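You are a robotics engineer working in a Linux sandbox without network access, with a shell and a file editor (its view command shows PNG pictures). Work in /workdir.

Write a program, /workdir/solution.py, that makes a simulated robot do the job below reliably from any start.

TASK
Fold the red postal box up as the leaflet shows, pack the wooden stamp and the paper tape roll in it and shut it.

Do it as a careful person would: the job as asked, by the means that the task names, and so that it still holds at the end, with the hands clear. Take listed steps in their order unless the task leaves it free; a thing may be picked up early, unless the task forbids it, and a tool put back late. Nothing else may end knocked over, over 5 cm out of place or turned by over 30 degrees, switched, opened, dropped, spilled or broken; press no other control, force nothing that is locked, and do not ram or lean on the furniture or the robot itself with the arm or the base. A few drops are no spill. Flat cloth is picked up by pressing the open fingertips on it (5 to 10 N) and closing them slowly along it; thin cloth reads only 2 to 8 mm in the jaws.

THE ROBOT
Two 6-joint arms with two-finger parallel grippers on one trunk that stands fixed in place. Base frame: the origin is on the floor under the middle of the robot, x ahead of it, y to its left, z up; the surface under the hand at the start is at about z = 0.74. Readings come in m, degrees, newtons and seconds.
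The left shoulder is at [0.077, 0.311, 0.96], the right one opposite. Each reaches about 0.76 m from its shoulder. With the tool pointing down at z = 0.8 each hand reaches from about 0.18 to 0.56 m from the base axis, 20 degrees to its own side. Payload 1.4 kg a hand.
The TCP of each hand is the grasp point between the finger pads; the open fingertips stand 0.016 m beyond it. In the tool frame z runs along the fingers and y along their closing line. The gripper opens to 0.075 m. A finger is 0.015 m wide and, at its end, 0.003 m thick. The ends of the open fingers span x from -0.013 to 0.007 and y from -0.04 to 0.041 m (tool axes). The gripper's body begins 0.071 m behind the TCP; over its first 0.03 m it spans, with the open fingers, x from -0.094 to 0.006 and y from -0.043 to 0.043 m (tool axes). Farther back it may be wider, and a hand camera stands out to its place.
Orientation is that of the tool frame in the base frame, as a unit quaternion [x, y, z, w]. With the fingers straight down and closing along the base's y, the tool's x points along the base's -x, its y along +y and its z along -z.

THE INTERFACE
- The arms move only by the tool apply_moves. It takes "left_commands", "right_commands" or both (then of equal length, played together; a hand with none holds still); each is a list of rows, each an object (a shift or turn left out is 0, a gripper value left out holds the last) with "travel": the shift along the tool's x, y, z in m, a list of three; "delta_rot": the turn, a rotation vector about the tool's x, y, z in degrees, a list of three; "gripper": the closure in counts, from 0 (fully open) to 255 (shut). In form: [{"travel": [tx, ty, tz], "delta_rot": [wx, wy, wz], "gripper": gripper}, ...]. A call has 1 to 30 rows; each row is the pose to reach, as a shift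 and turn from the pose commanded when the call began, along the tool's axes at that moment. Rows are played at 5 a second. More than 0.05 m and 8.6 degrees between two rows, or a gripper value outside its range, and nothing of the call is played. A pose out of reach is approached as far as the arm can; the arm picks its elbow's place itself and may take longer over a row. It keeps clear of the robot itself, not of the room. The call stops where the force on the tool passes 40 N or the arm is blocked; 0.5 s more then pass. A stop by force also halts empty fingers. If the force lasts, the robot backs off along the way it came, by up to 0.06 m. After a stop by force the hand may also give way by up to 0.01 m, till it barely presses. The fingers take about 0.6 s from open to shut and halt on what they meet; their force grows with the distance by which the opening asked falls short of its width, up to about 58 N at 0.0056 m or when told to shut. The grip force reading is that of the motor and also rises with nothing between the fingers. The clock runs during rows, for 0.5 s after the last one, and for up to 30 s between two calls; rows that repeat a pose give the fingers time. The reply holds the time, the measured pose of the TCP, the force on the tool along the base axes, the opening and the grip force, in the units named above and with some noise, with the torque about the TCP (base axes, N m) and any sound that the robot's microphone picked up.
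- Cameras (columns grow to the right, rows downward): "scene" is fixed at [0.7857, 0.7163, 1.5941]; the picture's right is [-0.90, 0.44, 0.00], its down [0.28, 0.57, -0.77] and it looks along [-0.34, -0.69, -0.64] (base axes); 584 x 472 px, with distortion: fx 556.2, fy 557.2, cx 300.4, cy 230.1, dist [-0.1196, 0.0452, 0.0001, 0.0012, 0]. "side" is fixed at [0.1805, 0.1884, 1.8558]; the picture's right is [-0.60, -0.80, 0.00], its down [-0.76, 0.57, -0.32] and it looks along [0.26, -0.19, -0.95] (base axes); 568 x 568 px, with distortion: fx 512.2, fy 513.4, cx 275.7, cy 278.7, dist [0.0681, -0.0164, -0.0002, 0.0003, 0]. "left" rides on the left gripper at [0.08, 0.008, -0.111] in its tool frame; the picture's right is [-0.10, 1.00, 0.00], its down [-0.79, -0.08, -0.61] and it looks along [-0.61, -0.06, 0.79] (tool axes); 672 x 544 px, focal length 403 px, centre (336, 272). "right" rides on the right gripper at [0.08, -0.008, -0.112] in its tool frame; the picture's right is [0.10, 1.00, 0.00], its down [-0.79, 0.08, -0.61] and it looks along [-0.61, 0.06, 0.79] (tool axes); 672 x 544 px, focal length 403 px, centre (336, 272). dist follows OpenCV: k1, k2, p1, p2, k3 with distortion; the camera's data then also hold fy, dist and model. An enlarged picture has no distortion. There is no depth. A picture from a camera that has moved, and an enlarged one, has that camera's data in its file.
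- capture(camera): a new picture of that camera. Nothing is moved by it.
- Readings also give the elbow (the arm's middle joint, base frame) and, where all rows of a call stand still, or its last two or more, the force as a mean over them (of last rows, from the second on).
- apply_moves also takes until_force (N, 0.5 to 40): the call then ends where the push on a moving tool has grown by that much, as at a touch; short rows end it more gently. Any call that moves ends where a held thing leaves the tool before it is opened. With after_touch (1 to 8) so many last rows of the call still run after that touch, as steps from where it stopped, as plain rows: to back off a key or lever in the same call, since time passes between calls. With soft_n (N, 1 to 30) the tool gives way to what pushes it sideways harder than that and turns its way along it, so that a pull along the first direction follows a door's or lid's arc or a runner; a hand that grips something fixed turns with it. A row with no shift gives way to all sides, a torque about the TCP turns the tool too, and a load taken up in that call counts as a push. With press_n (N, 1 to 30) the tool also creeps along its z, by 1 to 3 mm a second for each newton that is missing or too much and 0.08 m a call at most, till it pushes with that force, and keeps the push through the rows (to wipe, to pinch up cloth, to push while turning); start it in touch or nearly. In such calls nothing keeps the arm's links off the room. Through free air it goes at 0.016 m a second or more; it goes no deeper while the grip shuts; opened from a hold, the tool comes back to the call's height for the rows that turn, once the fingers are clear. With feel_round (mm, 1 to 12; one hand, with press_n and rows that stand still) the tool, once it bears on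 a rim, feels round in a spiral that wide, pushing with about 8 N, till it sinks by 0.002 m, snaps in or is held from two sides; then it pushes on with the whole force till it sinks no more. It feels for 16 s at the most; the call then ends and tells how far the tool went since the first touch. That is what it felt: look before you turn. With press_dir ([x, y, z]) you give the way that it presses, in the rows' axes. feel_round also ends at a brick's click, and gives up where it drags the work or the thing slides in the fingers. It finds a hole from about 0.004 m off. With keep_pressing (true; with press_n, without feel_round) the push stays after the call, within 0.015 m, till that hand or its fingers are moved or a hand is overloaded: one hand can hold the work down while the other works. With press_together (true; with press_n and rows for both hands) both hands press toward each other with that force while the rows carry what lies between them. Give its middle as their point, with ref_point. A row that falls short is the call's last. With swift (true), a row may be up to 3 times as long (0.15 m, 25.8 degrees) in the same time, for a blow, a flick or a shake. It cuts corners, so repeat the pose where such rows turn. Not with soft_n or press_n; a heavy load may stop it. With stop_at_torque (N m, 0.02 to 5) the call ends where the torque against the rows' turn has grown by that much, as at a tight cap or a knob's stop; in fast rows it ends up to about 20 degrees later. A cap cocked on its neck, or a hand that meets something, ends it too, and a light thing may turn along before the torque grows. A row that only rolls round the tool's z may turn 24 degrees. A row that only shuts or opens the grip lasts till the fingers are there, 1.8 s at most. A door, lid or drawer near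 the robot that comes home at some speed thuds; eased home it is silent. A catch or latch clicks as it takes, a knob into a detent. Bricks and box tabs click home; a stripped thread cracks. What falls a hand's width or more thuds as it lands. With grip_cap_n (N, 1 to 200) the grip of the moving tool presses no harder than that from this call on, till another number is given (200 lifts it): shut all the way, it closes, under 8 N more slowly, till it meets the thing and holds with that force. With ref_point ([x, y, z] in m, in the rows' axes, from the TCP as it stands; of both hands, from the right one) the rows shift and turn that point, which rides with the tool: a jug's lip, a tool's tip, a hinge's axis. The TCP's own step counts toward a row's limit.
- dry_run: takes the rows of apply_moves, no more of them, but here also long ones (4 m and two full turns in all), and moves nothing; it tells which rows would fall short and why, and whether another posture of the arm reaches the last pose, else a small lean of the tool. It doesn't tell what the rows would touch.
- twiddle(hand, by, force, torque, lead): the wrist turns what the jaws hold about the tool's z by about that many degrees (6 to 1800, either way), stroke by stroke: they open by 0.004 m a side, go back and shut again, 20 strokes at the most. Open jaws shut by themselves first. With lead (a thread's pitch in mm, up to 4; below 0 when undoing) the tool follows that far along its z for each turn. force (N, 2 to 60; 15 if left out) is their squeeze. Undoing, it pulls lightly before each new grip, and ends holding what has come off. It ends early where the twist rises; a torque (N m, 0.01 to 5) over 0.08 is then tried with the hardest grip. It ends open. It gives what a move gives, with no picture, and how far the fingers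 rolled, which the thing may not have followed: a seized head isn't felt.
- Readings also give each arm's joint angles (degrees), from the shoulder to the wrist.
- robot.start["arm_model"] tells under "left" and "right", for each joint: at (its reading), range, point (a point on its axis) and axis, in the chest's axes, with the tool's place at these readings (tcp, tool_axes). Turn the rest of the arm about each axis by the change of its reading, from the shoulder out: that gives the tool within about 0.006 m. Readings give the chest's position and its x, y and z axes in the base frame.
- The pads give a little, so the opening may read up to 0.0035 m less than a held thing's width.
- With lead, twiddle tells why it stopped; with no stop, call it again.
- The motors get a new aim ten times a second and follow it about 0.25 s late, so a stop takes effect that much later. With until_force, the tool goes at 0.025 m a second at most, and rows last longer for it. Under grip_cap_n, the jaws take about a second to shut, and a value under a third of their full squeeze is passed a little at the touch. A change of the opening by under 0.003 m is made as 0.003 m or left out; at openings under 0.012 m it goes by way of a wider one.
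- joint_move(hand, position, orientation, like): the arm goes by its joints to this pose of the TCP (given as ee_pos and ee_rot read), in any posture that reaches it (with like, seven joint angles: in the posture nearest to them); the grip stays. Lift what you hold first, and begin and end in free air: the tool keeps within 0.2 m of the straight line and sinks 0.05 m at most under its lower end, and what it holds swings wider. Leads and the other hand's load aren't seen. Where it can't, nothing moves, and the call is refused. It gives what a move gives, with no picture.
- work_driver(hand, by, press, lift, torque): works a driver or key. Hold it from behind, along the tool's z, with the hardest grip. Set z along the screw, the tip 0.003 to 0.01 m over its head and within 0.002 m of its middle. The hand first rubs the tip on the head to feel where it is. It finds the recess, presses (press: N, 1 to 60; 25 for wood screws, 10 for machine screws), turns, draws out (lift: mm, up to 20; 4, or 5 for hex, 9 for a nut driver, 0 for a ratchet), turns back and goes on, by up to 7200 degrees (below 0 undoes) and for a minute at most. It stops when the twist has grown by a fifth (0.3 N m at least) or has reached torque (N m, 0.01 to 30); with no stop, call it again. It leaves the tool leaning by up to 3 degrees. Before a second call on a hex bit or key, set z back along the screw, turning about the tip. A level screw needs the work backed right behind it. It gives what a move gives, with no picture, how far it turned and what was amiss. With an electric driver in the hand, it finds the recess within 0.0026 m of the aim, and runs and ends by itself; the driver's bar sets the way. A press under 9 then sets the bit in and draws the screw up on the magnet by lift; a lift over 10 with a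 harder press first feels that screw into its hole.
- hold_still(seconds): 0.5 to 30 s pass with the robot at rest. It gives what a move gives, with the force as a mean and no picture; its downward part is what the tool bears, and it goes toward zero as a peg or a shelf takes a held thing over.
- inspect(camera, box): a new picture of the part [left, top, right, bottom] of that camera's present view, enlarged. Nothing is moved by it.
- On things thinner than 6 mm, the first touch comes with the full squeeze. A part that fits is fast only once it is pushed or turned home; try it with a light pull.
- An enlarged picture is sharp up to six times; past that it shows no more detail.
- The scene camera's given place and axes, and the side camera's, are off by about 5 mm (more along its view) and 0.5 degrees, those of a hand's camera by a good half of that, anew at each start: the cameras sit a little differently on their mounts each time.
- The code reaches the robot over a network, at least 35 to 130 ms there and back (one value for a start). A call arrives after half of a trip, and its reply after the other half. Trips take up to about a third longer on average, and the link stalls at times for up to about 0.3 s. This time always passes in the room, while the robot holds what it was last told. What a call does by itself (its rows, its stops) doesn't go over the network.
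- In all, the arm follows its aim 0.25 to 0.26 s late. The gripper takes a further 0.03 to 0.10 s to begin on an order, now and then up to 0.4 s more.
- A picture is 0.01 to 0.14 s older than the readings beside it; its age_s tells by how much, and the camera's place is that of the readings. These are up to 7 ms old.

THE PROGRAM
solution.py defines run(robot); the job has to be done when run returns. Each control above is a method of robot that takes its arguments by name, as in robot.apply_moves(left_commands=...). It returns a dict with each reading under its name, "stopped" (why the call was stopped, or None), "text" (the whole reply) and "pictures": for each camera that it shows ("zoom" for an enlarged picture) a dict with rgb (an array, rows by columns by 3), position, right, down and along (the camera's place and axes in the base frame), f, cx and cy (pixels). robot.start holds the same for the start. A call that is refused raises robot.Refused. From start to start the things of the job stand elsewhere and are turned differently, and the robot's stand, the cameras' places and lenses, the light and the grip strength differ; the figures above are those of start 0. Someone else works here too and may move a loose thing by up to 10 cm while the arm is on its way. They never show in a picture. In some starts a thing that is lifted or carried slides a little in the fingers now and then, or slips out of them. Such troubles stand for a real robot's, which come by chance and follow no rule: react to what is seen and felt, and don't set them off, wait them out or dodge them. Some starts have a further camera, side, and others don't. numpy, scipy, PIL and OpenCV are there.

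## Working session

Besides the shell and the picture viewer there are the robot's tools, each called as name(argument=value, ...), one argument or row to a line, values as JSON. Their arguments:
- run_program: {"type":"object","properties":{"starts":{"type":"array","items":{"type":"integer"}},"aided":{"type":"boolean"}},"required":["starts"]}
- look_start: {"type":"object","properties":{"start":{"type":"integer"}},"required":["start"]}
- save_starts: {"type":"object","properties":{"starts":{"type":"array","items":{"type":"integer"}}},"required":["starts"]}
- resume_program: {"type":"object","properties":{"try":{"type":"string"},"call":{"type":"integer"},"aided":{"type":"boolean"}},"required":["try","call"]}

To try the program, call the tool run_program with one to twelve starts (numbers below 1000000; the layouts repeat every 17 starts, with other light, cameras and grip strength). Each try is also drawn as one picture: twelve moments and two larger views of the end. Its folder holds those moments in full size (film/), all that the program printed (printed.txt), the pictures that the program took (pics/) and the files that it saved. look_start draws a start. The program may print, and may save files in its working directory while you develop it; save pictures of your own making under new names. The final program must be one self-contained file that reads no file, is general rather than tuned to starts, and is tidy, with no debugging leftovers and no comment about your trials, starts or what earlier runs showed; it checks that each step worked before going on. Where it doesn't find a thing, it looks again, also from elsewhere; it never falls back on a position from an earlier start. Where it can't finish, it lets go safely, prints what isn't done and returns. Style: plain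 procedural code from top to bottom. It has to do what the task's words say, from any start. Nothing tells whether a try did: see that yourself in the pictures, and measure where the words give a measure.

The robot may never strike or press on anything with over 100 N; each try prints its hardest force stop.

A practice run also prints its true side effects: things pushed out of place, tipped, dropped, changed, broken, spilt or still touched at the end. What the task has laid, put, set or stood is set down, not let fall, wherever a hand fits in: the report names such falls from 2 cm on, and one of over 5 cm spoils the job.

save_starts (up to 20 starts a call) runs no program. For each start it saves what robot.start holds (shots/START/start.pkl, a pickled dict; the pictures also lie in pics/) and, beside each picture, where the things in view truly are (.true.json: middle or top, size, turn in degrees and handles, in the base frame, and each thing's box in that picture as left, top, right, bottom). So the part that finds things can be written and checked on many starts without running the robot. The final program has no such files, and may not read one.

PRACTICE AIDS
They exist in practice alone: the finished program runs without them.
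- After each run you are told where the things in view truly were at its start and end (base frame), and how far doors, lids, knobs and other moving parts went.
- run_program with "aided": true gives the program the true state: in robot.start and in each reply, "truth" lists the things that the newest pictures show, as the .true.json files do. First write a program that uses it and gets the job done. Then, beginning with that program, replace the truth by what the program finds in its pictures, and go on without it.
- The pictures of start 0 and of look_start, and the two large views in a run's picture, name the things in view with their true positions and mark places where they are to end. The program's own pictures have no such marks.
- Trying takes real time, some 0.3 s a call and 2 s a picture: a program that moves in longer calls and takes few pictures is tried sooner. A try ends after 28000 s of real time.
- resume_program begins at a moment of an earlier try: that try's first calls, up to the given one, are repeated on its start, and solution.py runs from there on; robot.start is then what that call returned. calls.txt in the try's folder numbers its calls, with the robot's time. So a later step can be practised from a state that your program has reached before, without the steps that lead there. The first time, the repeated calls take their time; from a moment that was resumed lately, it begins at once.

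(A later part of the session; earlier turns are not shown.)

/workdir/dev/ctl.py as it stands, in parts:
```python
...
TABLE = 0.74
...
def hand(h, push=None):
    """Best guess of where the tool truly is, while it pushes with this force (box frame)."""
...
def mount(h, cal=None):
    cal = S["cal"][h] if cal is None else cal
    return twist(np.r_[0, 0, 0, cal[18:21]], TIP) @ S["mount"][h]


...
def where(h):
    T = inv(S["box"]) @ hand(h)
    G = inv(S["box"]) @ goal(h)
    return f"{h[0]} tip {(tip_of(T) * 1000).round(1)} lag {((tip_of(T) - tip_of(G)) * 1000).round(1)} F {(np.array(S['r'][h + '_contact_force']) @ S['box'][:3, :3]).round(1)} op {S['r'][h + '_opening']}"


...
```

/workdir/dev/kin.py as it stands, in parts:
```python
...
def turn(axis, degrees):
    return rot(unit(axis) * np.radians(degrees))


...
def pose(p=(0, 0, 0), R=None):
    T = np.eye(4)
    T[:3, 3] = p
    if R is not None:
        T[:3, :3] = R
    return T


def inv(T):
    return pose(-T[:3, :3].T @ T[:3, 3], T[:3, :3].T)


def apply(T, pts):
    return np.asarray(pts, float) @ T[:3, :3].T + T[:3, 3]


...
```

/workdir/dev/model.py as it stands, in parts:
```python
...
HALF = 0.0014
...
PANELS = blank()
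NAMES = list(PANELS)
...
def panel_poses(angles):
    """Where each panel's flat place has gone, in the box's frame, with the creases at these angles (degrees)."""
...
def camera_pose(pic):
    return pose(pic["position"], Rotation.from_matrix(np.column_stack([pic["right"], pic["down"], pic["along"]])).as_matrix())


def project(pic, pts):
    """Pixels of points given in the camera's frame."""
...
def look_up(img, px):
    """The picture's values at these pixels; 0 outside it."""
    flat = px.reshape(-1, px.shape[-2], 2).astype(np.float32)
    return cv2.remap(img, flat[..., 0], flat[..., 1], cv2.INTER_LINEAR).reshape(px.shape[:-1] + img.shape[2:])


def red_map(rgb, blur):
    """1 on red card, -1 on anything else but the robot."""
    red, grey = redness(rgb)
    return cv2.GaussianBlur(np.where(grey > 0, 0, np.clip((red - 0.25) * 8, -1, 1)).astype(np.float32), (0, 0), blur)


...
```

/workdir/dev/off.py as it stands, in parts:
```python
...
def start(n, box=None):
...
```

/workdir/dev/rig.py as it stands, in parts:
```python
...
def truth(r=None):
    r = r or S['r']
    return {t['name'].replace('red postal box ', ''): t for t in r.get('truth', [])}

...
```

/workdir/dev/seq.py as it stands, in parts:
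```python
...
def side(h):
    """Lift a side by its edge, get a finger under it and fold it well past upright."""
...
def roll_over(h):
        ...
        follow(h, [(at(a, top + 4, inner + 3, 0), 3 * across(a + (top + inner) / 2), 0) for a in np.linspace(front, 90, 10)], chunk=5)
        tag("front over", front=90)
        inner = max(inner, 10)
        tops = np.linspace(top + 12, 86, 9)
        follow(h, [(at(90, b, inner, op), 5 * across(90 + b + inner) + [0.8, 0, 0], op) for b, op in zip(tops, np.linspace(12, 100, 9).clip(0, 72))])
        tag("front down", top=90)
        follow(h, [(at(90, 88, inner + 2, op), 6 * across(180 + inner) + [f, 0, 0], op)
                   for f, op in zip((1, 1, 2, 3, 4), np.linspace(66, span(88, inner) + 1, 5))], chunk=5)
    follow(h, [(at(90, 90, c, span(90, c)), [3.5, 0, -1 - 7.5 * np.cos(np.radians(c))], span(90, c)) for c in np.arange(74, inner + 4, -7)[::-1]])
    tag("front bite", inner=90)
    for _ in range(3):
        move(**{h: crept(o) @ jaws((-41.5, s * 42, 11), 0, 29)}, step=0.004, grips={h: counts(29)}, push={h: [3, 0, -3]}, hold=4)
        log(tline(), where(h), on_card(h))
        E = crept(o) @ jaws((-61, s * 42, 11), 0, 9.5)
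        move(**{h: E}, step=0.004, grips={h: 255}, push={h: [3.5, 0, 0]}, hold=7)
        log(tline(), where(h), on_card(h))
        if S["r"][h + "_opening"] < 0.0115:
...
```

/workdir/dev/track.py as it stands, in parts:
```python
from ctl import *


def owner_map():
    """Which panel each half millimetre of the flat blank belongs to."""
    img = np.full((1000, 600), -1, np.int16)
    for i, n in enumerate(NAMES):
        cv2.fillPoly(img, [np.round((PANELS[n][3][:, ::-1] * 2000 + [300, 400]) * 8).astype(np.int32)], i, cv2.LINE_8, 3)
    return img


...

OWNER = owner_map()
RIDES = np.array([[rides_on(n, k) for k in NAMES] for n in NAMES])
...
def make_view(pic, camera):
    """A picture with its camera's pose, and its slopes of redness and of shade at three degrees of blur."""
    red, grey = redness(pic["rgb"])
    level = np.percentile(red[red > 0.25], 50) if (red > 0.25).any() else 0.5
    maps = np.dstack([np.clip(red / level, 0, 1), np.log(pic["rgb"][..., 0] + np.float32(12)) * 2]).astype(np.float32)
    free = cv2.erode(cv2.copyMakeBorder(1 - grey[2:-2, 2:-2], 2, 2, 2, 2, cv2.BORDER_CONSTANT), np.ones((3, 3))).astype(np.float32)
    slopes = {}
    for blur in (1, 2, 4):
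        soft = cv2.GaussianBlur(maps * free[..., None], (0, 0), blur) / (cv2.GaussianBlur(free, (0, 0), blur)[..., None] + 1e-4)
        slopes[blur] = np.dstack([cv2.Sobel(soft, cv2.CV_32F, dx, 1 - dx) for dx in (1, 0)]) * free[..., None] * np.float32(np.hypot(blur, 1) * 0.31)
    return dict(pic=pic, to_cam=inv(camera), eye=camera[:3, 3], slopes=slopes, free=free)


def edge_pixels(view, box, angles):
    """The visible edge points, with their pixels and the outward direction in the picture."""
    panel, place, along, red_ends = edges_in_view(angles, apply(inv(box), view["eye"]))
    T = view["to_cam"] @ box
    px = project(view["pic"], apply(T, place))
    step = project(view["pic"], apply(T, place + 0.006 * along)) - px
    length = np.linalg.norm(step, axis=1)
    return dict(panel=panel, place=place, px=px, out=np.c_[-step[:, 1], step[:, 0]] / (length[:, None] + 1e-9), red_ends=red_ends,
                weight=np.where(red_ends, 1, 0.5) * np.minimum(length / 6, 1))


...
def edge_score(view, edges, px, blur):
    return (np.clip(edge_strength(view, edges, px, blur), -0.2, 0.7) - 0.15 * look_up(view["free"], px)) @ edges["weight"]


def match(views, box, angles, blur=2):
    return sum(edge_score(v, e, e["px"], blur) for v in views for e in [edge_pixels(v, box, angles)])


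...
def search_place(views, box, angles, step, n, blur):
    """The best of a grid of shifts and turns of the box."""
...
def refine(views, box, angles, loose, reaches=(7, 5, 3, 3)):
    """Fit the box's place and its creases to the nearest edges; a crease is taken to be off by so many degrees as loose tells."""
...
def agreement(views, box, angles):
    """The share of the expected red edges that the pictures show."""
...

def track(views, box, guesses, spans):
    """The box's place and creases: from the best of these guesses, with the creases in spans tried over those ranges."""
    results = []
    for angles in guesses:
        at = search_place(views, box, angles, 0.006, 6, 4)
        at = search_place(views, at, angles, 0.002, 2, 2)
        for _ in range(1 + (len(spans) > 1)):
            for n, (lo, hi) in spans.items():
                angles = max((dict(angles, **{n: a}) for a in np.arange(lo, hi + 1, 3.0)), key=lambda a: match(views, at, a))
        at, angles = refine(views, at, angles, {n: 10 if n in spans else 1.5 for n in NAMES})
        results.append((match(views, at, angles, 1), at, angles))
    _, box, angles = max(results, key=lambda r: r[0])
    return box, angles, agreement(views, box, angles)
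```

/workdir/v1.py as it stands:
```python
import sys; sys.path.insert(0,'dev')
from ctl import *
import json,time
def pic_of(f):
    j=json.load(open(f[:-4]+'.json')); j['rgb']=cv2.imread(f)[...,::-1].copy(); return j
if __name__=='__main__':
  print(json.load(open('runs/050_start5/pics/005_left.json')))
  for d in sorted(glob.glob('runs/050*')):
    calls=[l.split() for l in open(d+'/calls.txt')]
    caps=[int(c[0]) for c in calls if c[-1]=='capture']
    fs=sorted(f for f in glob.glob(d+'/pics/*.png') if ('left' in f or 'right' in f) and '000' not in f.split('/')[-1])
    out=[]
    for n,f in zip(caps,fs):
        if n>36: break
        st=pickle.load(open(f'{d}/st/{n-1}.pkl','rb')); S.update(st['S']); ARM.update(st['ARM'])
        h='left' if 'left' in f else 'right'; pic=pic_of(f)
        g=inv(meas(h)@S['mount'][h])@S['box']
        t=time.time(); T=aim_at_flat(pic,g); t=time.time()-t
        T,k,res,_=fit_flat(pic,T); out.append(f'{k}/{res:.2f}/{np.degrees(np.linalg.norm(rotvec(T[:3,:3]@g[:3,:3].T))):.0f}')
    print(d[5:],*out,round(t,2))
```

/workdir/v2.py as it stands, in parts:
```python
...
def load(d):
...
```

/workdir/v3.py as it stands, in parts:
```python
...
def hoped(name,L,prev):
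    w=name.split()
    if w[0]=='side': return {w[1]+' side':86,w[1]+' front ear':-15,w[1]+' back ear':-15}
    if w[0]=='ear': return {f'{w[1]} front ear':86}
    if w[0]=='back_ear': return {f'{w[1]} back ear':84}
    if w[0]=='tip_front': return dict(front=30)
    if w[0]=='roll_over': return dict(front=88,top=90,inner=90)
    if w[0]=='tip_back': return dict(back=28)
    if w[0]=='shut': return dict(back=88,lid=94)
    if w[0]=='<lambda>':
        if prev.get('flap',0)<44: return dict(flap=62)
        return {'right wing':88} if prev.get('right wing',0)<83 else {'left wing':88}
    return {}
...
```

```bash
cd /workdir; cp dev/model.py dev/model_055.bak; cp dev/seq.py dev/seq_055.bak; python3 - <<'E'
s=open('dev/model.py').read()
s=s.replace('-69.2','-68.6').replace('-117.1','-116').replace('-123.8','-124')
s=s.replace('69.2','69.6').replace('117.1','116.8').replace('243.8','244.5').replace('76.8','76.5')
open('dev/model.py','w').write(s)
s=open('dev/seq.py').read()
s=s.replace("np.arange(74, inner + 4, -7)","np.arange(76, inner + 4, -7)")
open('dev/seq.py','w').write(s)
s=open('dev/track.py').read()
s=s.replace("""    return dict(panel=panel, place=place, px=px, out=np.c_[-step[:, 1], step[:, 0]] / (length[:, None] + 1e-9), red_ends=red_ends,
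                weight=np.where(red_ends, 1, 0.5) * np.minimum(length / 6, 1))
""","""    out = np.c_[-step[:, 1], step[:, 0]] / (length[:, None] + 1e-9)
    i, j = cKDTree(px).query_pairs(9, output_type="ndarray").T
    d, turned = px[i] - px[j], (out[i] * out[j]).sum(1)
    across = (d * out[i]).sum(1)
    same = ((turned > 0.8) | (turned < -0.8) & ~(red_ends[i] | red_ends[j])) * np.exp(-(across / 3) ** 2) \\
        * np.clip(1 - np.sqrt(np.abs((d * d).sum(1) - across ** 2)) / np.clip(np.maximum(length[i], length[j]), 6, 9), 0, 1)
    crowd = 1 + np.bincount(np.r_[i, j], np.r_[same, same], len(px))
    return dict(panel=panel, place=place, px=px, out=out, red_ends=red_ends, weight=np.where(red_ends, 1, 0.5) / crowd)
""")
s=s.replace("from ctl import *","from ctl import *\nfrom scipy.spatial import cKDTree")
s=s.replace("""    return dict(pic=pic, to_cam=inv(camera), eye=camera[:3, 3], slopes=slopes, free=free)""",
"""    cover = cv2.resize(np.clip(maps[..., 0] * 3 - 1.3, -1, 1) * free, None, fx=0.5, fy=0.5, interpolation=cv2.INTER_AREA)
    return dict(pic=pic, to_cam=inv(camera), eye=camera[:3, 3], slopes=slopes, free=free, cover=cover)""")
s=s.replace("""def match(views, box, angles, blur=2):
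    return sum(edge_score(v, e, e["px"], blur) for v in views for e in [edge_pixels(v, box, angles)])
""","""def area_score(view, box, angles):
    \"\"\"Red less other pixels inside the box's outline.\"\"\"
    mask = np.zeros(view["cover"].shape, np.uint8)
    for n, T in panel_poses(angles).items():
        corners = np.c_[PANELS[n][3], np.full(len(PANELS[n][3]), HALF)]
        cv2.fillPoly(mask, [(project(view["pic"], apply(view["to_cam"] @ box @ T, corners)) * 4 - 2).astype(np.int32)], 1, cv2.LINE_8, 3)
    return view["cover"][mask > 0].sum()


def match(views, box, angles, blur=2):
    return sum(edge_score(v, e, e["px"], blur) + area_score(v, box, angles) / 50 for v in views for e in [edge_pixels(v, box, angles)])
""")
s=s.replace("""                angles = max((dict(angles, **{n: a}) for a in np.arange(lo, hi + 1, 3.0)), key=lambda a: match(views, at, a))
""","""                angles = max((dict(angles, **{n: a}) for a in np.arange(lo, hi + 1, 3.0)), key=lambda a: match(views, at, a) - min(abs(a[n] - guess[n]), 25) * 0.1)
""").replace("""    for angles in guesses:
        at = search_place(views, box, angles, 0.006, 6, 4)""","""    for guess in guesses:
        angles = guess
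        at = search_place(views, box, angles, 0.006, 6, 4)""").replace("{n: 10 if n in spans else 1.5 for n in NAMES}","{n: 3 if n in spans else 1 for n in NAMES}")
open('dev/track.py','w').write(s)
E
time python3 v3.py 055 | cut -c1-180 | grep -v "{} 0.[89]"
```

```text
055_start19/look_346.pkl shut  [ 0.1  1.1 -0.8] {'flap': (-27, 85)} 0.81
055_start20/look_378.pkl shut  [ 1.2 -0.7 -0.2] {'flap': (-24, 85)} 0.83
055_start22/look_386.pkl shut  [1.1 1.4 0.1] {'flap': (27, 21)} 0.75
055_start22/look_400.pkl carry  [ 0.9  1.1 -0.7] {'back': (54, 1), 'lid': (-7, 55), 'flap': (18, 30)} 0.48
055_start23/look_188.pkl roll_over right [ 3.  -0.2 -0.4] {'top': (-14, 92), 'inner': (16, 87)} 0.92
055_start23/look_199.pkl carry  [ 3.1  0.5 -0.3] {'top': (-12, 90), 'inner': (14, 89)} 0.92
055_start23/look_212.pkl back_ear right [ 2.8 -0.2 -0.3] {'top': (-11, 90), 'inner': (14, 89)} 0.92
055_start23/look_225.pkl back_ear left [ 3.2  0.  -0.3] {'top': (-11, 90), 'inner': (14, 89)} 0.91
055_start23/look_237.pkl tip_back  [ 2.4  0.6 -0.2] {'top': (-11, 90), 'inner': (13, 89)} 0.93
055_start23/look_255.pkl <lambda>  [ 1.1  0.5 -0.4] {'top': (-11, 90), 'inner': (13, 89)} 0.92
055_start23/look_266.pkl carry  [ 2.4 -0.2  0.3] {'top': (-11, 90), 'inner': (13, 89)} 0.92
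055_start23/look_289.pkl <lambda>  [1.6 1.  0. ] {'top': (-11, 90), 'inner': (13, 89)} 0.91
055_start23/look_312.pkl <lambda>  [ 1.2 -0.8 -0.3] {'top': (-11, 90), 'inner': (13, 89)} 0.92
055_start23/look_328.pkl shift_thing left [0.8 1.1 0.1] {'top': (-11, 90), 'inner': (13, 89)} 0.92
055_start23/look_345.pkl shift_thing right [ 0.4 -0.5 -0.4] {'top': (-11, 90), 'inner': (13, 89)} 0.93
055_start23/look_370.pkl shut  [ 1.1  0.3 -0.9] {'top': (-11, 90), 'inner': (13, 89), 'flap': (-27, 84)} 0.8
055_start24/look_361.pkl shut  [ 0.7 -0.4  0.4] {'flap': (27, 22)} 0.75
055_start24/look_372.pkl carry  [ 0.9 -1.3  0.1] {'back': (53, 0), 'flap': (16, 32)} 0.45
055_start25/look_176.pkl roll_over right [ 1.6 -1.  -0.4] {'top': (11, 88)} 0.91
055_start25/look_187.pkl carry  [ 2.3 -0.2 -0.3] {'top': (11, 88)} 0.92
055_start25/look_200.pkl back_ear right [ 2.4  0.1 -0.2] {'top': (11, 88)} 0.92
055_start25/look_213.pkl back_ear left [ 3.  -0.5 -0.2] {'top': (11, 88)} 0.91
055_start25/look_225.pkl tip_back  [2.  0.2 0.1] {'top': (11, 88)} 0.88
055_start25/look_243.pkl <lambda>  [ 0.6 -0.8  0. ] {'top': (11, 88)} 0.92
055_start25/look_266.pkl <lambda>  [ 1.9  0.7 -0.2] {'top': (11, 88)} 0.9
055_start25/look_289.pkl <lambda>  [ 1.4 -0.8 -0.7] {'top': (11, 88)} 0.91
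055_start25/look_305.pkl shift_thing left [ 0.9  1.  -0.3] {'top': (11, 88)} 0.91
055_start25/look_322.pkl shift_thing right [ 1.5 -1.2 -0.8] {'top': (11, 88)} 0.91
055_start25/look_347.pkl shut  [ 0.5 -0.4 -0.1] {'top': (11, 88), 'flap': (-27, 84)} 0.8
055_start27/look_303.pkl carry  [ 3.2 -0.2 -0. ] {'flap': (-8, 8)} 0.91
055_start27/look_439.pkl shut  [ 2.  -0.1 -0.7] {'flap': (-27, 84)} 0.81
side right         8 [-0.14  0.62  0.    0.92  1.5   0.    0.    0.  ] [0.5 0.2 0.  0.  0.1 0.  0.  0. ]
side left          8 [0.02 0.26 0.01 0.98 1.67 1.   1.   1.  ] [0.7 0.3 0.1 0.  0.  0.  0.  0. ]
ear right front    8 [ 0.76 -0.78 -0.07  0.92  0.46  1.    0.    0.  ] [0.4 0.1 0.1 0.  0.  0.  0.  0. ]
ear left front     8 [0.73 0.51 0.16 0.89 0.48 1.   0.   0.  ] [0.9 0.8 0.1 0.  0.  0.  0.  0. ]
tip_front          8 [ 1.28  0.4  -0.26  0.95  0.43 -1.    0.    0.  ] [0.6 0.5 0.4 0.  0.  0.  0.  0. ]
roll_over right    8 [ 2.6  -0.02 -0.14  0.92  4.57 -3.   -3.    4.  ] [0.7 0.5 0.6 0.  0.2 0.  3.  2.2]
carry              18 [ 2.25  0.01 -0.14  0.92  0.21  0.    0.    0.  ] [1.2 0.6 0.4 0.  0.  0.  0.  0. ]
back_ear right     8 [ 2.71  0.11 -0.17  0.92  0.5   3.    0.    0.  ] [0.3 0.5 0.2 0.  0.  0.  0.  0. ]
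back_ear left      8 [ 3.12 -0.16 -0.16  0.9   0.51  4.    0.    0.  ] [0.7 0.4 0.3 0.  0.  0.7 0.  0. ]
tip_back           8 [ 2.44  0.52 -0.11  0.9   0.45 -3.5   0.    0.  ] [0.5 0.6 0.4 0.  0.  0.7 0.  0. ]
<lambda>           24 [1.17 0.45 0.02 0.91 0.47 1.   0.   0.  ] [0.7 0.9 0.5 0.  0.  0.7 0.  0. ]
shift_thing left   7 [0.82 1.14 0.36 0.92 0.23 0.   0.   0.  ] [0.2 0.2 0.5 0.  0.  0.  0.  0. ]
shift_thing right  7 [ 0.66 -1.13 -0.13  0.92  0.23  0.    0.    0.  ] [0.8 0.5 0.4 0.  0.  0.  0.  0. ]
shut               7 [ 1.07 -0.08 -0.22  0.8   3.27  1.   -2.    0.  ] [0.5 0.5 0.8 0.  0.2 0.  1.5 0. ]
real	2m7.203s
user	2m7.045s
sys	0m0.507s
```

```bash
cd /workdir; cat > v6.py <<'E'
from v2 import *
from v1 import pic_of
import json
def plan(pic,cam,centre,half,cell,z=TABLE+0.018):
    g=np.arange(-half,half+1e-9,cell); X,Y=np.meshgrid(centre[0]+g,centre[1]+g,indexing='ij')
    return look_up(pic['rgb'],project(pic,apply(inv(cam),np.stack([X,Y,0*X+z],-1))))
def hovers():
    for d in sorted(glob.glob('runs/05[2-5]*')):
        calls=[l.split() for l in open(d+'/calls.txt')]
        caps=[int(c[0]) for c in calls if c[-1]=='capture']
        fs=sorted(f for f in glob.glob(d+'/pics/*.png') if ('left' in f or 'right' in f) and '000' not in f.split('/')[-1])
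        if len(fs)!=len(caps): continue
        for n,f in zip(caps,fs):
            if not os.path.exists(f'{d}/st/{n}.pkl'): continue
            st=pickle.load(open(f'{d}/st/{n}.pkl','rb'))
            if st['S'].get('tag')!='take': continue
            S.update(st['S']); ARM.update(st['ARM']); h='left' if 'left' in f else 'right'
            yield f,h,pic_of(f),hand(h)@mount(h),{k:(apply(S['gauge'],t['centre']),t['yaw']+yaw_of(S['gauge'])) for k,t in truth().items() if k in('wooden stamp','paper tape roll')}
def yaw_of(T): return np.degrees(np.arctan2(T[1,0],T[0,0]))
if __name__=='__main__':
    H=list(hovers()); pickle.dump(H,open('hovers.pkl','wb')); print(len(H))
    ims=[]
    for f,h,pic,cam,th in H[::2][:20]:
        n='wooden stamp' if h=='left' else 'paper tape roll'
        if n in th: ims.append(plan(pic,cam,th[n][0],0.04,0.0005)[:160,:160])
    ims=ims[:20]; ims+=[ims[0]*0]*(20-len(ims))
    for cam in ('scene','side'):
      for n in ('wooden stamp','paper tape roll'):
        for k in (0,3,9,12,16):
            f=glob.glob(f'shots/{k}/pics/*{cam}.png')[0]; pic=pic_of(f); th={t['name']:t for t in json.load(open(f[:-4]+'.true.json'))['things']}
            ims.append(plan(pic,camera_pose(pic),th[n]['centre'],0.04,0.0005)[:160,:160] if n in th else ims[0]*0)
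    cv2.imwrite('pics/a.png',np.vstack([np.hstack(ims[i:i+10]) for i in range(0,40,10)]+[cv2.resize(np.hstack([H[i][2]['rgb'] for i in (0,3,-1,-2)]),(1600,324))])[...,::-1])
E
python3 v6.py; python3 - <<'E'
import json,glob
for k in range(17):
    th={}
    for f in glob.glob(f'/workdir/shots/{k}/pics/*.true.json'):
        for t in json.load(open(f))['things']: th[t['name']]=t
    print(k,*[f"{n.split()[-1]}:{t['centre'][0]:.2f},{t['centre'][1]:.2f}" for n,t in th.items() if 'now' not in t], 'dist' in json.load(open(glob.glob(f'/workdir/shots/{k}/pics/*left.json')[0])))
E
```

```text
25Traceback (most recent call last):
  File "<stdin>", line 6, in <module>
KeyError: 'centre'
```

View /workdir/pics/a.png

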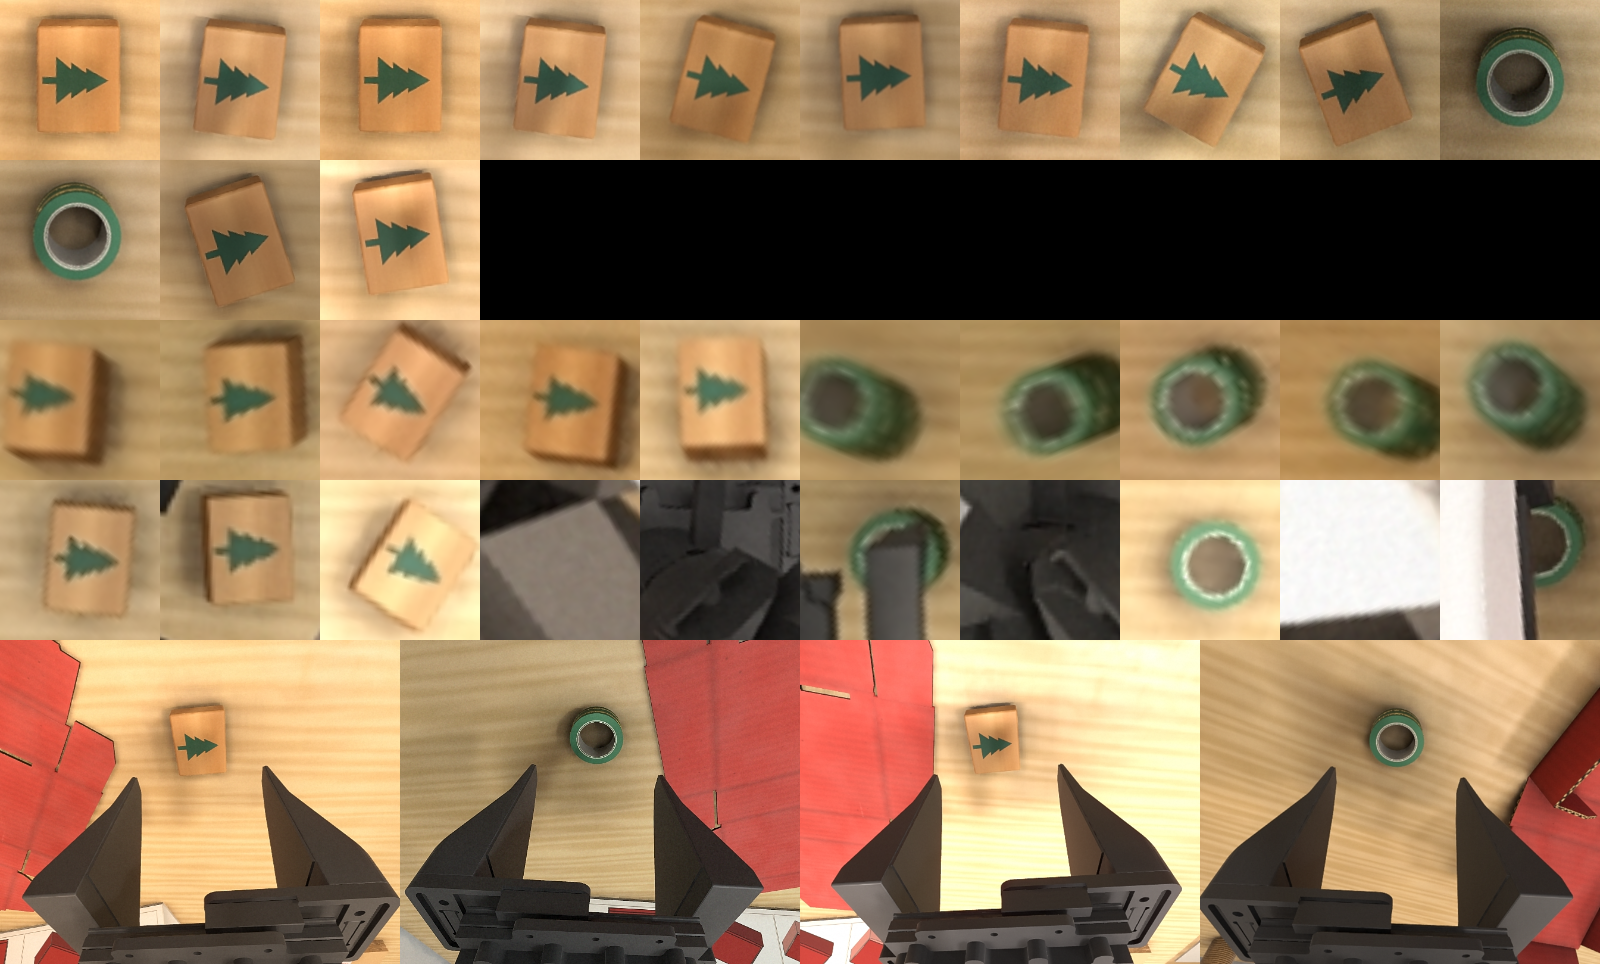

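```bash
cd /workdir; python3 - <<'E'
import json,glob
for k in range(17):
    th={}
    for f in glob.glob(f'/workdir/shots/{k}/pics/*.true.json'):
        for t in json.load(open(f))['things']: th[t['name']]=t
    print(k,*[f"{n.split()[-1]}:{t['centre'][0]:.2f},{t['centre'][1]:.2f}" for n,t in th.items() if 'centre' in t and 'now' not in t], 'dist' in json.load(open(glob.glob(f'/workdir/shots/{k}/pics/*left.json')[0])))
print({n:t.get('size') for n,t in th.items() if 'now' not in t})
E
grep -h aside runs/05[2-5]*/log.txt | cut -c1-120; cat top.py; ls shots
```

```text
0 box:0.39,-0.01 stamp:0.37,0.18 roll:0.39,-0.26 False
1 box:0.32,-0.01 stamp:0.30,0.18 roll:0.32,-0.28 False
2 box:0.41,0.01 stamp:0.42,0.21 roll:0.34,-0.27 False
3 box:0.33,0.02 stamp:0.30,0.28 roll:0.36,-0.19 False
4 box:0.45,-0.01 stamp:0.51,0.27 roll:0.50,-0.23 False
5 box:0.38,-0.00 stamp:0.38,0.19 roll:0.40,-0.22 False
6 box:0.40,-0.04 stamp:0.41,0.20 roll:0.40,-0.27 False
7 box:0.34,-0.13 stamp:0.35,0.16 roll:0.34,-0.33 False
8 box:0.36,-0.02 stamp:0.38,0.21 roll:0.41,-0.25 False
9 box:0.45,-0.04 stamp:0.47,0.21 roll:0.45,-0.23 False
10 box:0.39,0.03 stamp:0.40,0.28 roll:0.44,-0.17 False
11 box:0.36,-0.07 stamp:0.34,0.12 roll:0.34,-0.37 False
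12 box:0.38,-0.19 stamp:0.39,0.10 roll:0.38,-0.37 False
13 box:0.44,0.01 stamp:0.51,0.24 roll:0.52,-0.21 False
14 box:0.30,0.00 stamp:0.33,0.20 roll:0.35,-0.28 False
15 box:0.46,-0.05 stamp:0.41,0.12 roll:0.39,-0.33 False
16 box:0.38,-0.12 stamp:0.35,0.12 roll:0.34,-0.36 False
{'red postal box': [0.163, 0.138, 0.003], 'wooden stamp': [0.054, 0.042, 0.018], 'red postal box inside': [0.136, 0.101], 'paper tape roll': [0.044, 0.044, 0.018]}
[21] aside wooden stamp [0.3494 0.1129 0.74  ] [0.33 0.22 0.74]
[21] aside wooden stamp [0.3    0.1718 0.74  ] [0.33 0.22 0.74]
[21] aside wooden stamp [0.3872 0.1053 0.74  ] [0.37 0.22 0.74]
[36] aside paper tape roll [ 0.3829 -0.3709  0.74  ] [ 0.37 -0.4   0.74]
[21] aside wooden stamp [0.3503 0.1126 0.74  ] [0.37 0.22 0.74]
[21] aside wooden stamp [0.3    0.1723 0.74  ] [0.33 0.22 0.74]
[21] aside wooden stamp [0.3868 0.1046 0.74  ] [0.37 0.22 0.74]
[36] aside paper tape roll [ 0.3814 -0.3716  0.74  ] [ 0.37 -0.4   0.74]
[21] aside wooden stamp [0.357  0.1615 0.74  ] [0.37 0.22 0.74]
[22] aside paper tape roll [ 0.4281 -0.1774  0.74  ] [ 0.41 -0.22  0.74]
[21] aside wooden stamp [0.3394 0.1223 0.74  ] [0.33 0.22 0.74]
import sys; sys.path.insert(0,'dev')
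from ctl import *
def top(pic,z=0.74,mm=2.4,x0=0.0,x1=0.9,y0=-0.5,y1=0.5):
    xs=np.arange(x1,x0,-mm/1000); ys=np.arange(y1,y0,-mm/1000)
    P=np.stack([*np.meshgrid(xs,ys,indexing='ij'),np.full((len(xs),len(ys)),z)],-1)
    im=sample(pic['rgb'],project(pic,apply(inv(camera_pose(pic)),P)))[...,::-1].copy()
    for x in np.arange(0.1,0.9,0.1): cv2.line(im,(0,int((x1-x)/mm*1000)),(8,int((x1-x)/mm*1000)),(0,255,255),2)
    return im
if __name__=='__main__':
    ims=[]
    for n in (14,1,3,7,11,8,16,12,5,4,9,15):
        st=pickle.load(open(f'shots/{n}/start.pkl','rb'))
        im=top(st['pictures']['side']); cv2.putText(im,str(n),(10,20),0,0.7,(0,255,255),2); ims.append(im)
    cv2.imwrite('pics/a.png',np.vstack([np.hstack(ims[i:i+4]) for i in range(0,12,4)]))
0
1
10
11
12
13
14
15
16
17
18
19
2
20
21
22
23
24
25
26
27
28
29
3
30
31
32
33
4
5
6
7
8
9
```

```bash
cd /workdir; python3 - <<'E'
s=open('dev/track.py').read()
a=s.index('def track(')
s=s[:a]+'''def scan(views, box, angles, names):
    """Try each of these creases over its whole range in turn."""
    guess = angles
    for n in list(names) * min(2, len(names)):
        tries = [dict(angles, **{n: a}) for a in np.arange(-30 if "ear" in n else 0, 118, 3.0)]
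        angles = max(tries, key=lambda a: match(views, box, a) - 0.1 * min(abs(a[n] - guess[n]), 25))
    return angles


def held_fast(angles):
    """The creases, with those set exactly that the locked front wall fixes."""
    locked = angles["front"] > 80 and angles["top"] + angles["inner"] > 165
    return dict(angles, **LOCKED) if locked else angles


def track(views, box, before, hoped, span=0.036):
    """The box's place and creases after a step that was to bring some creases to the hoped angles, and how well they fit."""
    results = []
    for share, names in ((1, ()), (1, hoped), (0.5, hoped), (0, hoped))[:1 + bool(hoped) + 2 * (max(map(abs, hoped.values()), default=0) > 80 and len(hoped) > 2)]:
        angles = dict(before, **{n: before[n] + share * (a - before[n]) for n, a in hoped.items()})
        at = search_place(views, box, angles, span / 6, 6, 4)
        at = search_place(views, at, angles, span / 18, 3, 2)
        angles = held_fast(scan(views, at, angles, names))
        loose = {n: 0.1 if LOCKED.get(n) == a else 3 if n in hoped else 1 if abs(a) > 8 else 0.1 for n, a in angles.items()}
        at, angles = refine(views, at, angles, loose)
        results.append((match(views, at, angles, 1) + 4 * (not names), at, held_fast(angles)))
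    _, box, angles = max(results, key=lambda r: r[0])
    return box, angles, agreement(views, box, angles)


def level_view(img, pic, camera, xs, ys, z):
    """The values of a picture on a level grid."""
    X, Y = np.meshgrid(xs, ys, indexing="ij")
    C = apply(inv(camera), np.stack([X, Y, 0 * X + z], -1))
    return look_up(img, np.where(C[..., 2:] > 0.02, project(pic, C), -9))


def place(x, y, yaw=0):
    return pose([x, y, TABLE], turn([0, 0, 1], yaw))


def blank_in(shots):
    """Where the flat blank lies in these (picture, camera pose) pairs, and a score that is 1 at best."""
    xs, ys = np.arange(-0.1, 1.1, 0.005), np.arange(-0.7, 0.7, 0.005)
    plan = sum(level_view(red_map(pic["rgb"], 1), pic, camera, xs, ys, TABLE) for pic, camera in shots).clip(-1, 1)
    found = []
    for yaw in range(-90, 91, 2):
        kernel = np.zeros((151, 151), np.float32)
        np.add.at(kernel, tuple(np.round(apply(place(0, 0, yaw), PROBES)[:, :2] / 0.005 + 75).astype(int).T), PROBE_SIGN / len(PROBES))
        _, score, _, (j, i) = cv2.minMaxLoc(cv2.filter2D(plan, -1, kernel, borderType=cv2.BORDER_CONSTANT))
        found.append((score, xs[i], ys[j], yaw))
    return place(*max(found)[1:]), max(found)[0]


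def marks(name, yaw):
    """Weights (1 mm cells) that favour the green of this thing's top and are against green beside it."""
    pts = np.mgrid[-28:29, -28:29].reshape(2, -1).T
    along, across = (pts @ turn([0, 0, 1], yaw)[:2, :2]).T
    if name == "stamp":
        half_width = np.interp(across, [-18.6, -18.5, -11.6, -11.5, -4.6, -4.5, 2.4, 2.5, 14.5], [-1, 1.6, 1.6, 11.5, 5, 8.5, 3, 5.5, -0.1])
        green = np.abs(along) <= half_width
        bare = ~green & (np.abs(along) < 26) & (np.abs(across) < 21)
    else:
        r = np.hypot(along, across)
        green, bare = (r > 17.5) & (r < 22), (r < 16) | (r > 23) & (r < 25)
    return (green / green.sum() - (3 if name == "stamp" else 1.5) * bare / bare.sum()).reshape(57, 57).astype(np.float32)


def things_in(pic, camera):
    """The stamp and the tape as this picture shows them: name -> score, place, turn of the long side."""
    f = cv2.GaussianBlur(pic["rgb"].astype(np.float32), (0, 0), 0.7)
    green = np.clip(((f[..., 1] - f[..., 0]) / (f[..., 1] + 15) - 0.02) * 9, 0, 1) * (f[..., 1] > f[..., 2])
    xs, ys = np.arange(0.14, 0.68, 0.004), np.arange(-0.62, 0.62, 0.004)
    lumps = cv2.blur(level_view(green, pic, camera, xs, ys, TABLE + 0.018), (9, 9))
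    found, steps = {}, np.arange(-55, 56) / 1000
    for _ in range(5):
        _, amount, _, (j, i) = cv2.minMaxLoc(lumps)
        if amount < 0.08:
            break
        cv2.circle(lumps, (j, i), 9, 0, -1)
        patch = level_view(green, pic, camera, xs[i] + steps, ys[j] + steps, TABLE + 0.018)
        def fit(name, yaw):
            _, score, _, (b, a) = cv2.minMaxLoc(cv2.matchTemplate(patch, marks(name, yaw), cv2.TM_CCORR))
            return score, name, xs[i] + steps[a + 28], ys[j] + steps[b + 28], yaw
        rough = max(fit("stamp", yaw) for yaw in range(0, 360, 15))[-1]
        score, name, x, y, yaw = max([fit("stamp", rough + d) for d in range(-10, 11, 2)] + [fit("tape", 0)])
        if score > found.get(name, [0.4])[0]:
            found[name] = score, np.array([x, y, TABLE]), yaw
    return found
'''
s=s.replace('OWNER = owner_map()','''LOCKED = {"front": 89, "top": 90, "inner": 90, "left side": 89, "right side": 89, "left front ear": 90, "right front ear": 90}
OWNER = owner_map()''')
open('dev/track.py','w').write(s)
s=open('v3.py').read()
a=s.index("        gs=["); b=s.index("        D=inv")
s=s[:a]+"        if 'side' in L['name']: hp[L['name'].split()[1]+' side']=80\n        box,angles,ok=track(views,box,angles,hp)\n"+s[b:]
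s=s.replace("dict(back=88,lid=94)","dict(back=88,lid=94,flap=85)")
open('v3.py','w').write(s)
E
cat > v7.py <<'E'
from v6 import *
N={'stamp':'wooden stamp','tape':'paper tape roll'}
def err(F,th,tag):
    out=[]
    for n,(s,p,y) in F.items():
        if N[n] not in th: out.append(f'{n}:{s:.2f}@{p[:2].round(2)}?'); continue
        e=(p-th[N[n]][0])[:2]*1000; dy=(y-th[N[n]][1]+90)%180-90
        out.append(f"{n[:2]}{s:.2f}/{np.hypot(*e):.0f}"+(f'/{dy:.0f}' if n=='stamp' else ''))
    return tag+' '+' '.join(out)
if 'h' in sys.argv[1]:
  print(*[err(things_in(pic,cam),th,'|') for f,h,pic,cam,th in pickle.load(open('hovers.pkl','rb'))])
if 's' in sys.argv[1]:
  for k in range(34):
    st=pickle.load(open(f'shots/{k}/start.pkl','rb')); th={}
    for f in glob.glob(f'shots/{k}/pics/*.true.json'):
        for t in json.load(open(f))['things']:
            if 'centre' in t: th[t['name']]=(np.array(t['centre']),t['yaw'])
    P=st['pictures']; o=[]
    for cams in (('scene',),('scene','side')):
        t=time.time(); T,s=blank_in([(P[c],camera_pose(P[c])) for c in cams]); b=th['red postal box']
        o.append(f"{s:.2f}/{np.hypot(*(T[:2,3]-b[0][:2]))*1000:.0f}/{(yaw_of(T)-b[1]-90+180)%360-180:.0f}")
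    print(k,*o,*[err(things_in(P[c],camera_pose(P[c])),th,'|'+c[:2]) for c in P])
if 'l' in sys.argv[1]:
  for d in sorted(glob.glob('runs/055*')):
    print(d[5:],*[err(things_in(L['pics'][h],L['cams'][h]),{k:(apply(L['gauge'],t['centre']),t['yaw']+yaw_of(L['gauge'])) for k,t in L['truth'].items() if 'centre' in t},'|'+h[0]) for f,L in load(d) if L['name'] in('flat','shift_thing right') for h in HANDS])
E
(python3 v3.py 055 052 053 | cut -c1-180 > v3.out &) ; python3 v7.py hsl
```

```text
| st0.85/0/2 | st0.80/1/-2 | st0.86/2/-0 | ta0.93/2 | st0.85/0/-0 | st0.78/1/-2 | st0.84/1/-0 | ta0.94/2 | st0.82/2/2 | ta0.94/2 | st0.84/3/1 | ta0.95/0 | st0.85/3/-1 | ta0.94/3 | st0.91/2/-1 | ta0.97/0 | st0.86/2/2 | st0.86/1/0 | ta0.95/1 | st0.86/1/1 | ta0.98/3 | ta0.93/2 | st0.88/2/0 | ta0.94/2 | st0.84/2/0Traceback (most recent call last):
  File "/workdir/v7.py", line 17, in <module>
    if 'centre' in t: th[t['name']]=(np.array(t['centre']),t['yaw'])
                                                           ~^^^^^^^
KeyError: 'yaw'
```

```bash
cd /workdir; sed -i "s/(np.array(t\['centre'\]),t\['yaw'\])/(np.array(t['centre']),t.get('yaw',0))/; s/t\['yaw'\]+yaw_of(L/t.get('yaw',0)+yaw_of(L/" v7.py; python3 v7.py sl; sleep 120; grep -v "{} 0.[89]" v3.out
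```

```text
0 0.86/18/-1 0.79/13/1 |sc st0.43/16/-4 |ri ta0.85/21 |le st0.56/423/-51 |si st0.52/417/-87
1 0.58/10/0 0.63/7/2 |sc st0.46/13/-6 |ri ta0.91/13 |le st0.84/6/0 |si ta0.56/8 st0.54/9/2
2 0.91/7/-1 0.92/7/-1 |sc st0.51/4/-1 |ri ta0.93/7 st0.68/11/-3 |le  |si 
3 0.82/8/1 0.88/4/1 |sc st0.60/4/1 |ri ta0.86/8 |le st0.68/11/3 |si st0.56/8/1
4 0.70/9/0 0.90/4/0 |sc st0.46/12/6 |ri  |le st0.72/14/2 |si ta0.79/2
5 0.77/1/0 0.92/4/0 |sc st0.64/2/-3 |ri ta0.94/16 |le st0.79/25/1 |si st0.58/5/-4
6 0.88/10/0 0.89/1/0 |sc  |ri ta0.96/3 |le st0.57/6/3 |si st0.53/462/1
7 0.92/12/0 0.82/11/-2 |sc  |ri ta0.92/9 |le st0.75/20/-2 |si 
8 0.75/17/-1 0.78/12/-1 |sc  |ri ta0.96/5 |le st0.78/13/-3 |si st0.49/453/-5
9 0.87/4/-1 0.90/5/-1 |sc ta0.46/1 st0.42/1/-5 |ri ta0.76/24 |le st0.66/25/-1 |si ta0.77/9 st0.54/10/-5
10 0.72/23/-1 0.75/12/-1 |sc st0.67/14/2 |ri ta0.76/36 |le st0.75/15/2 |si st0.56/461/-85
11 0.91/12/0 0.89/5/0 |sc st0.48/9/3 |ri ta0.96/13 |le st0.79/7/-1 |si 
12 0.90/6/0 0.92/5/0 |sc st0.45/455/29 |ri ta0.80/17 |le st0.53/21/-4 |si 
13 0.88/7/-1 0.90/7/-1 |sc ta0.47/11 st0.50/7/-4 |ri st0.50/432/-37 |le st0.59/11/2 |si 
14 0.68/19/-1 0.63/14/-1 |sc st0.63/9/0 |ri ta0.91/2 |le st0.83/17/0 |si ta0.50/2
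15 0.71/22/-1 0.84/8/-1 |sc  |ri ta0.96/6 |le st0.80/8/2 |si ta0.41/4 st0.46/6/1
16 0.87/8/1 0.89/7/1 |sc st0.52/5/-8 |ri ta0.94/8 |le st0.75/20/2 |si st0.46/467/-73
17 0.88/7/-1 0.92/3/-1 |sc st0.40/425/-90 |ri ta0.91/19 |le st0.70/10/-5 |si ta0.50/4 st0.49/3/-4
18 0.81/15/0 0.78/11/0 |sc st0.57/8/2 |ri ta0.93/11 |le st0.75/3/2 |si ta0.72/9 st0.45/8/2
19 0.73/11/-1 0.80/11/1 |sc st0.45/8/5 |ri ta0.97/9 st0.68/13/-1 |le st0.63/14/5 |si ta0.83/7 st0.57/6/-3
20 0.72/18/1 0.77/4/-1 |sc  |ri ta0.88/4 |le st0.80/7/1 |si ta0.57/6
21 0.80/15/0 0.79/12/0 |sc ta0.45/22 st0.65/13/2 |ri ta0.93/12 |le ta0.57/59 |si st0.45/2/-6
22 0.75/12/0 0.71/1/-2 |sc ta0.49/13 st0.63/11/-2 |ri ta0.80/15 |le st0.72/28/3 |si ta0.73/4
23 0.83/5/0 0.89/6/0 |sc  |ri ta0.89/11 |le st0.82/11/3 |si ta0.69/8
24 0.89/4/0 0.92/4/0 |sc st0.56/4/2 |ri ta0.93/11 |le st0.77/22/2 |si ta0.67/4
25 0.84/9/1 0.86/2/-1 |sc ta0.70/5 st0.42/13/8 |ri ta0.79/5 |le st0.68/16/-7 |si st0.65/4/0
26 0.87/17/-1 0.87/13/1 |sc st0.43/14/-5 |ri ta0.77/24 |le st0.70/19/-5 |si ta0.77/6 st0.58/6/-5
27 0.72/11/-1 0.71/5/-1 |sc st0.53/9/-2 |ri ta0.58/32 |le st0.77/14/2 |si ta0.66/2
28 0.76/5/0 0.86/1/0 |sc ta0.64/1 st0.66/2/1 |ri ta0.73/4 st0.46/503/39 |le st0.79/6/1 |si ta0.67/4 st0.42/5/3
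29 0.88/10/2 0.90/9/2 |sc  |ri ta0.83/13 |le st0.74/1/-2 |si st0.48/6/-4
30 0.88/9/-1 0.90/4/-1 |sc ta0.75/5 st0.46/11/4 |ri  |le st0.69/19/2 |si ta0.57/1 st0.41/2/-4
31 0.84/6/-1 0.84/2/-1 |sc ta0.50/10 st0.53/11/0 |ri ta0.96/2 |le st0.72/23/-1 |si st0.46/469/73
32 0.78/3/-1 0.89/2/-1 |sc st0.63/10/1 |ri st0.48/466/-31 |le st0.69/12/2 |si ta0.74/6 st0.46/5/-3
33 0.87/13/1 0.80/4/1 |sc st0.50/8/4 |ri ta0.92/10 |le st0.75/20/2 |si ta0.78/5
055_start19 |l  |r  |l ta0.79/2 st0.58/2/1 |r ta0.86/3 st0.61/6/1
055_start20 |l  |r  |l ta0.81/4 st0.60/4/-2 |r ta0.87/2 st0.56/3/-2
055_start22 |l ta0.42/5 |r  |l ta0.84/2 st0.63/3/-3 |r ta0.80/4 st0.51/4/-8
055_start23 |l  |r st0.46/1/3 |l ta0.83/2 st0.71/3/1 |r ta0.88/1 st0.62/4/-3
055_start24 |l  |r st0.47/1/4 |l ta0.84/3 st0.68/3/2 |r ta0.88/1 st0.65/3/2
055_start25 |l  |r st0.40/2/-6 |l ta0.84/3 st0.65/3/1 |r ta0.89/2 st0.56/4/6
055_start27 |l ta0.48/5 |r  |l ta0.86/3 st0.72/3/0 |r ta0.86/3 st0.56/3/5
055_start28 |l  |r st0.41/3/-3
```

```bash
cd /workdir; python3 - <<'E'
import pickle,glob,numpy as np,sys
sys.path.insert(0,'dev')
for d in sorted(glob.glob('runs/05[0-5]*')):
    last={}; out=[]
    for f in sorted(glob.glob(d+'/st/*.pkl'),key=lambda f:int(f.split('/')[-1][:-4])):
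        s=pickle.load(open(f,'rb'))['S']
        for t in s['r'].get('truth',[]):
            if t['name'] in('wooden stamp','paper tape roll'):
                c=np.array(t['centre']); n=t['name']
                if n in last and np.linalg.norm(c-last[n])>0.008 and not s.get('holding'): out.append(f"{s['n']}:{s.get('tag')}:{n[:2]}:{((c-last[n])*1000).round()[:2]}")
                last[n]=c
    print(d[5:],*out[:8])
E
grep -v "{} 0.[89]" v3.out
```

```text
050_start12
050_start14
050_start16 40:take:wo:[-90.   0.]
050_start17
050_start4
050_start5
051_start16
051_start18
051_start21
051_start26
051_start29
051_start31
052_start16
052_start18
052_start21
052_start26
052_start29
052_start31
053_start16
053_start18
053_start21
053_start26
053_start29
053_start31
054_start16 319:take:wo:[-48.  26.] 380:shut down:wo:[-28.   5.] 380:shut down:pa:[-26.   5.]
055_start19
055_start20
055_start22 380:shut down:wo:[-15.   5.] 380:shut down:pa:[-18.   6.] 406:shut stop:wo:[-64.  -1.] 406:shut stop:pa:[-56.  -2.] 407:shut stop:wo:[-11.   1.] 407:shut stop:pa:[-9.  0.] 411:shut tuck:wo:[-28. -10.] 411:shut tuck:pa:[-24.  -8.]
055_start23
055_start24 355:shut down:wo:[-14.   4.] 355:shut down:pa:[-16.   3.] 368:look:wo:[ 6. 12.] 368:look:pa:[ 3. 12.] 379:shut stop:wo:[ -7. -12.] 379:shut stop:pa:[ -7. -11.] 382:shut stop:wo:[-11.  -1.] 382:shut stop:pa:[-13.  -1.]
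055_start25
055_start27
055_start28
```

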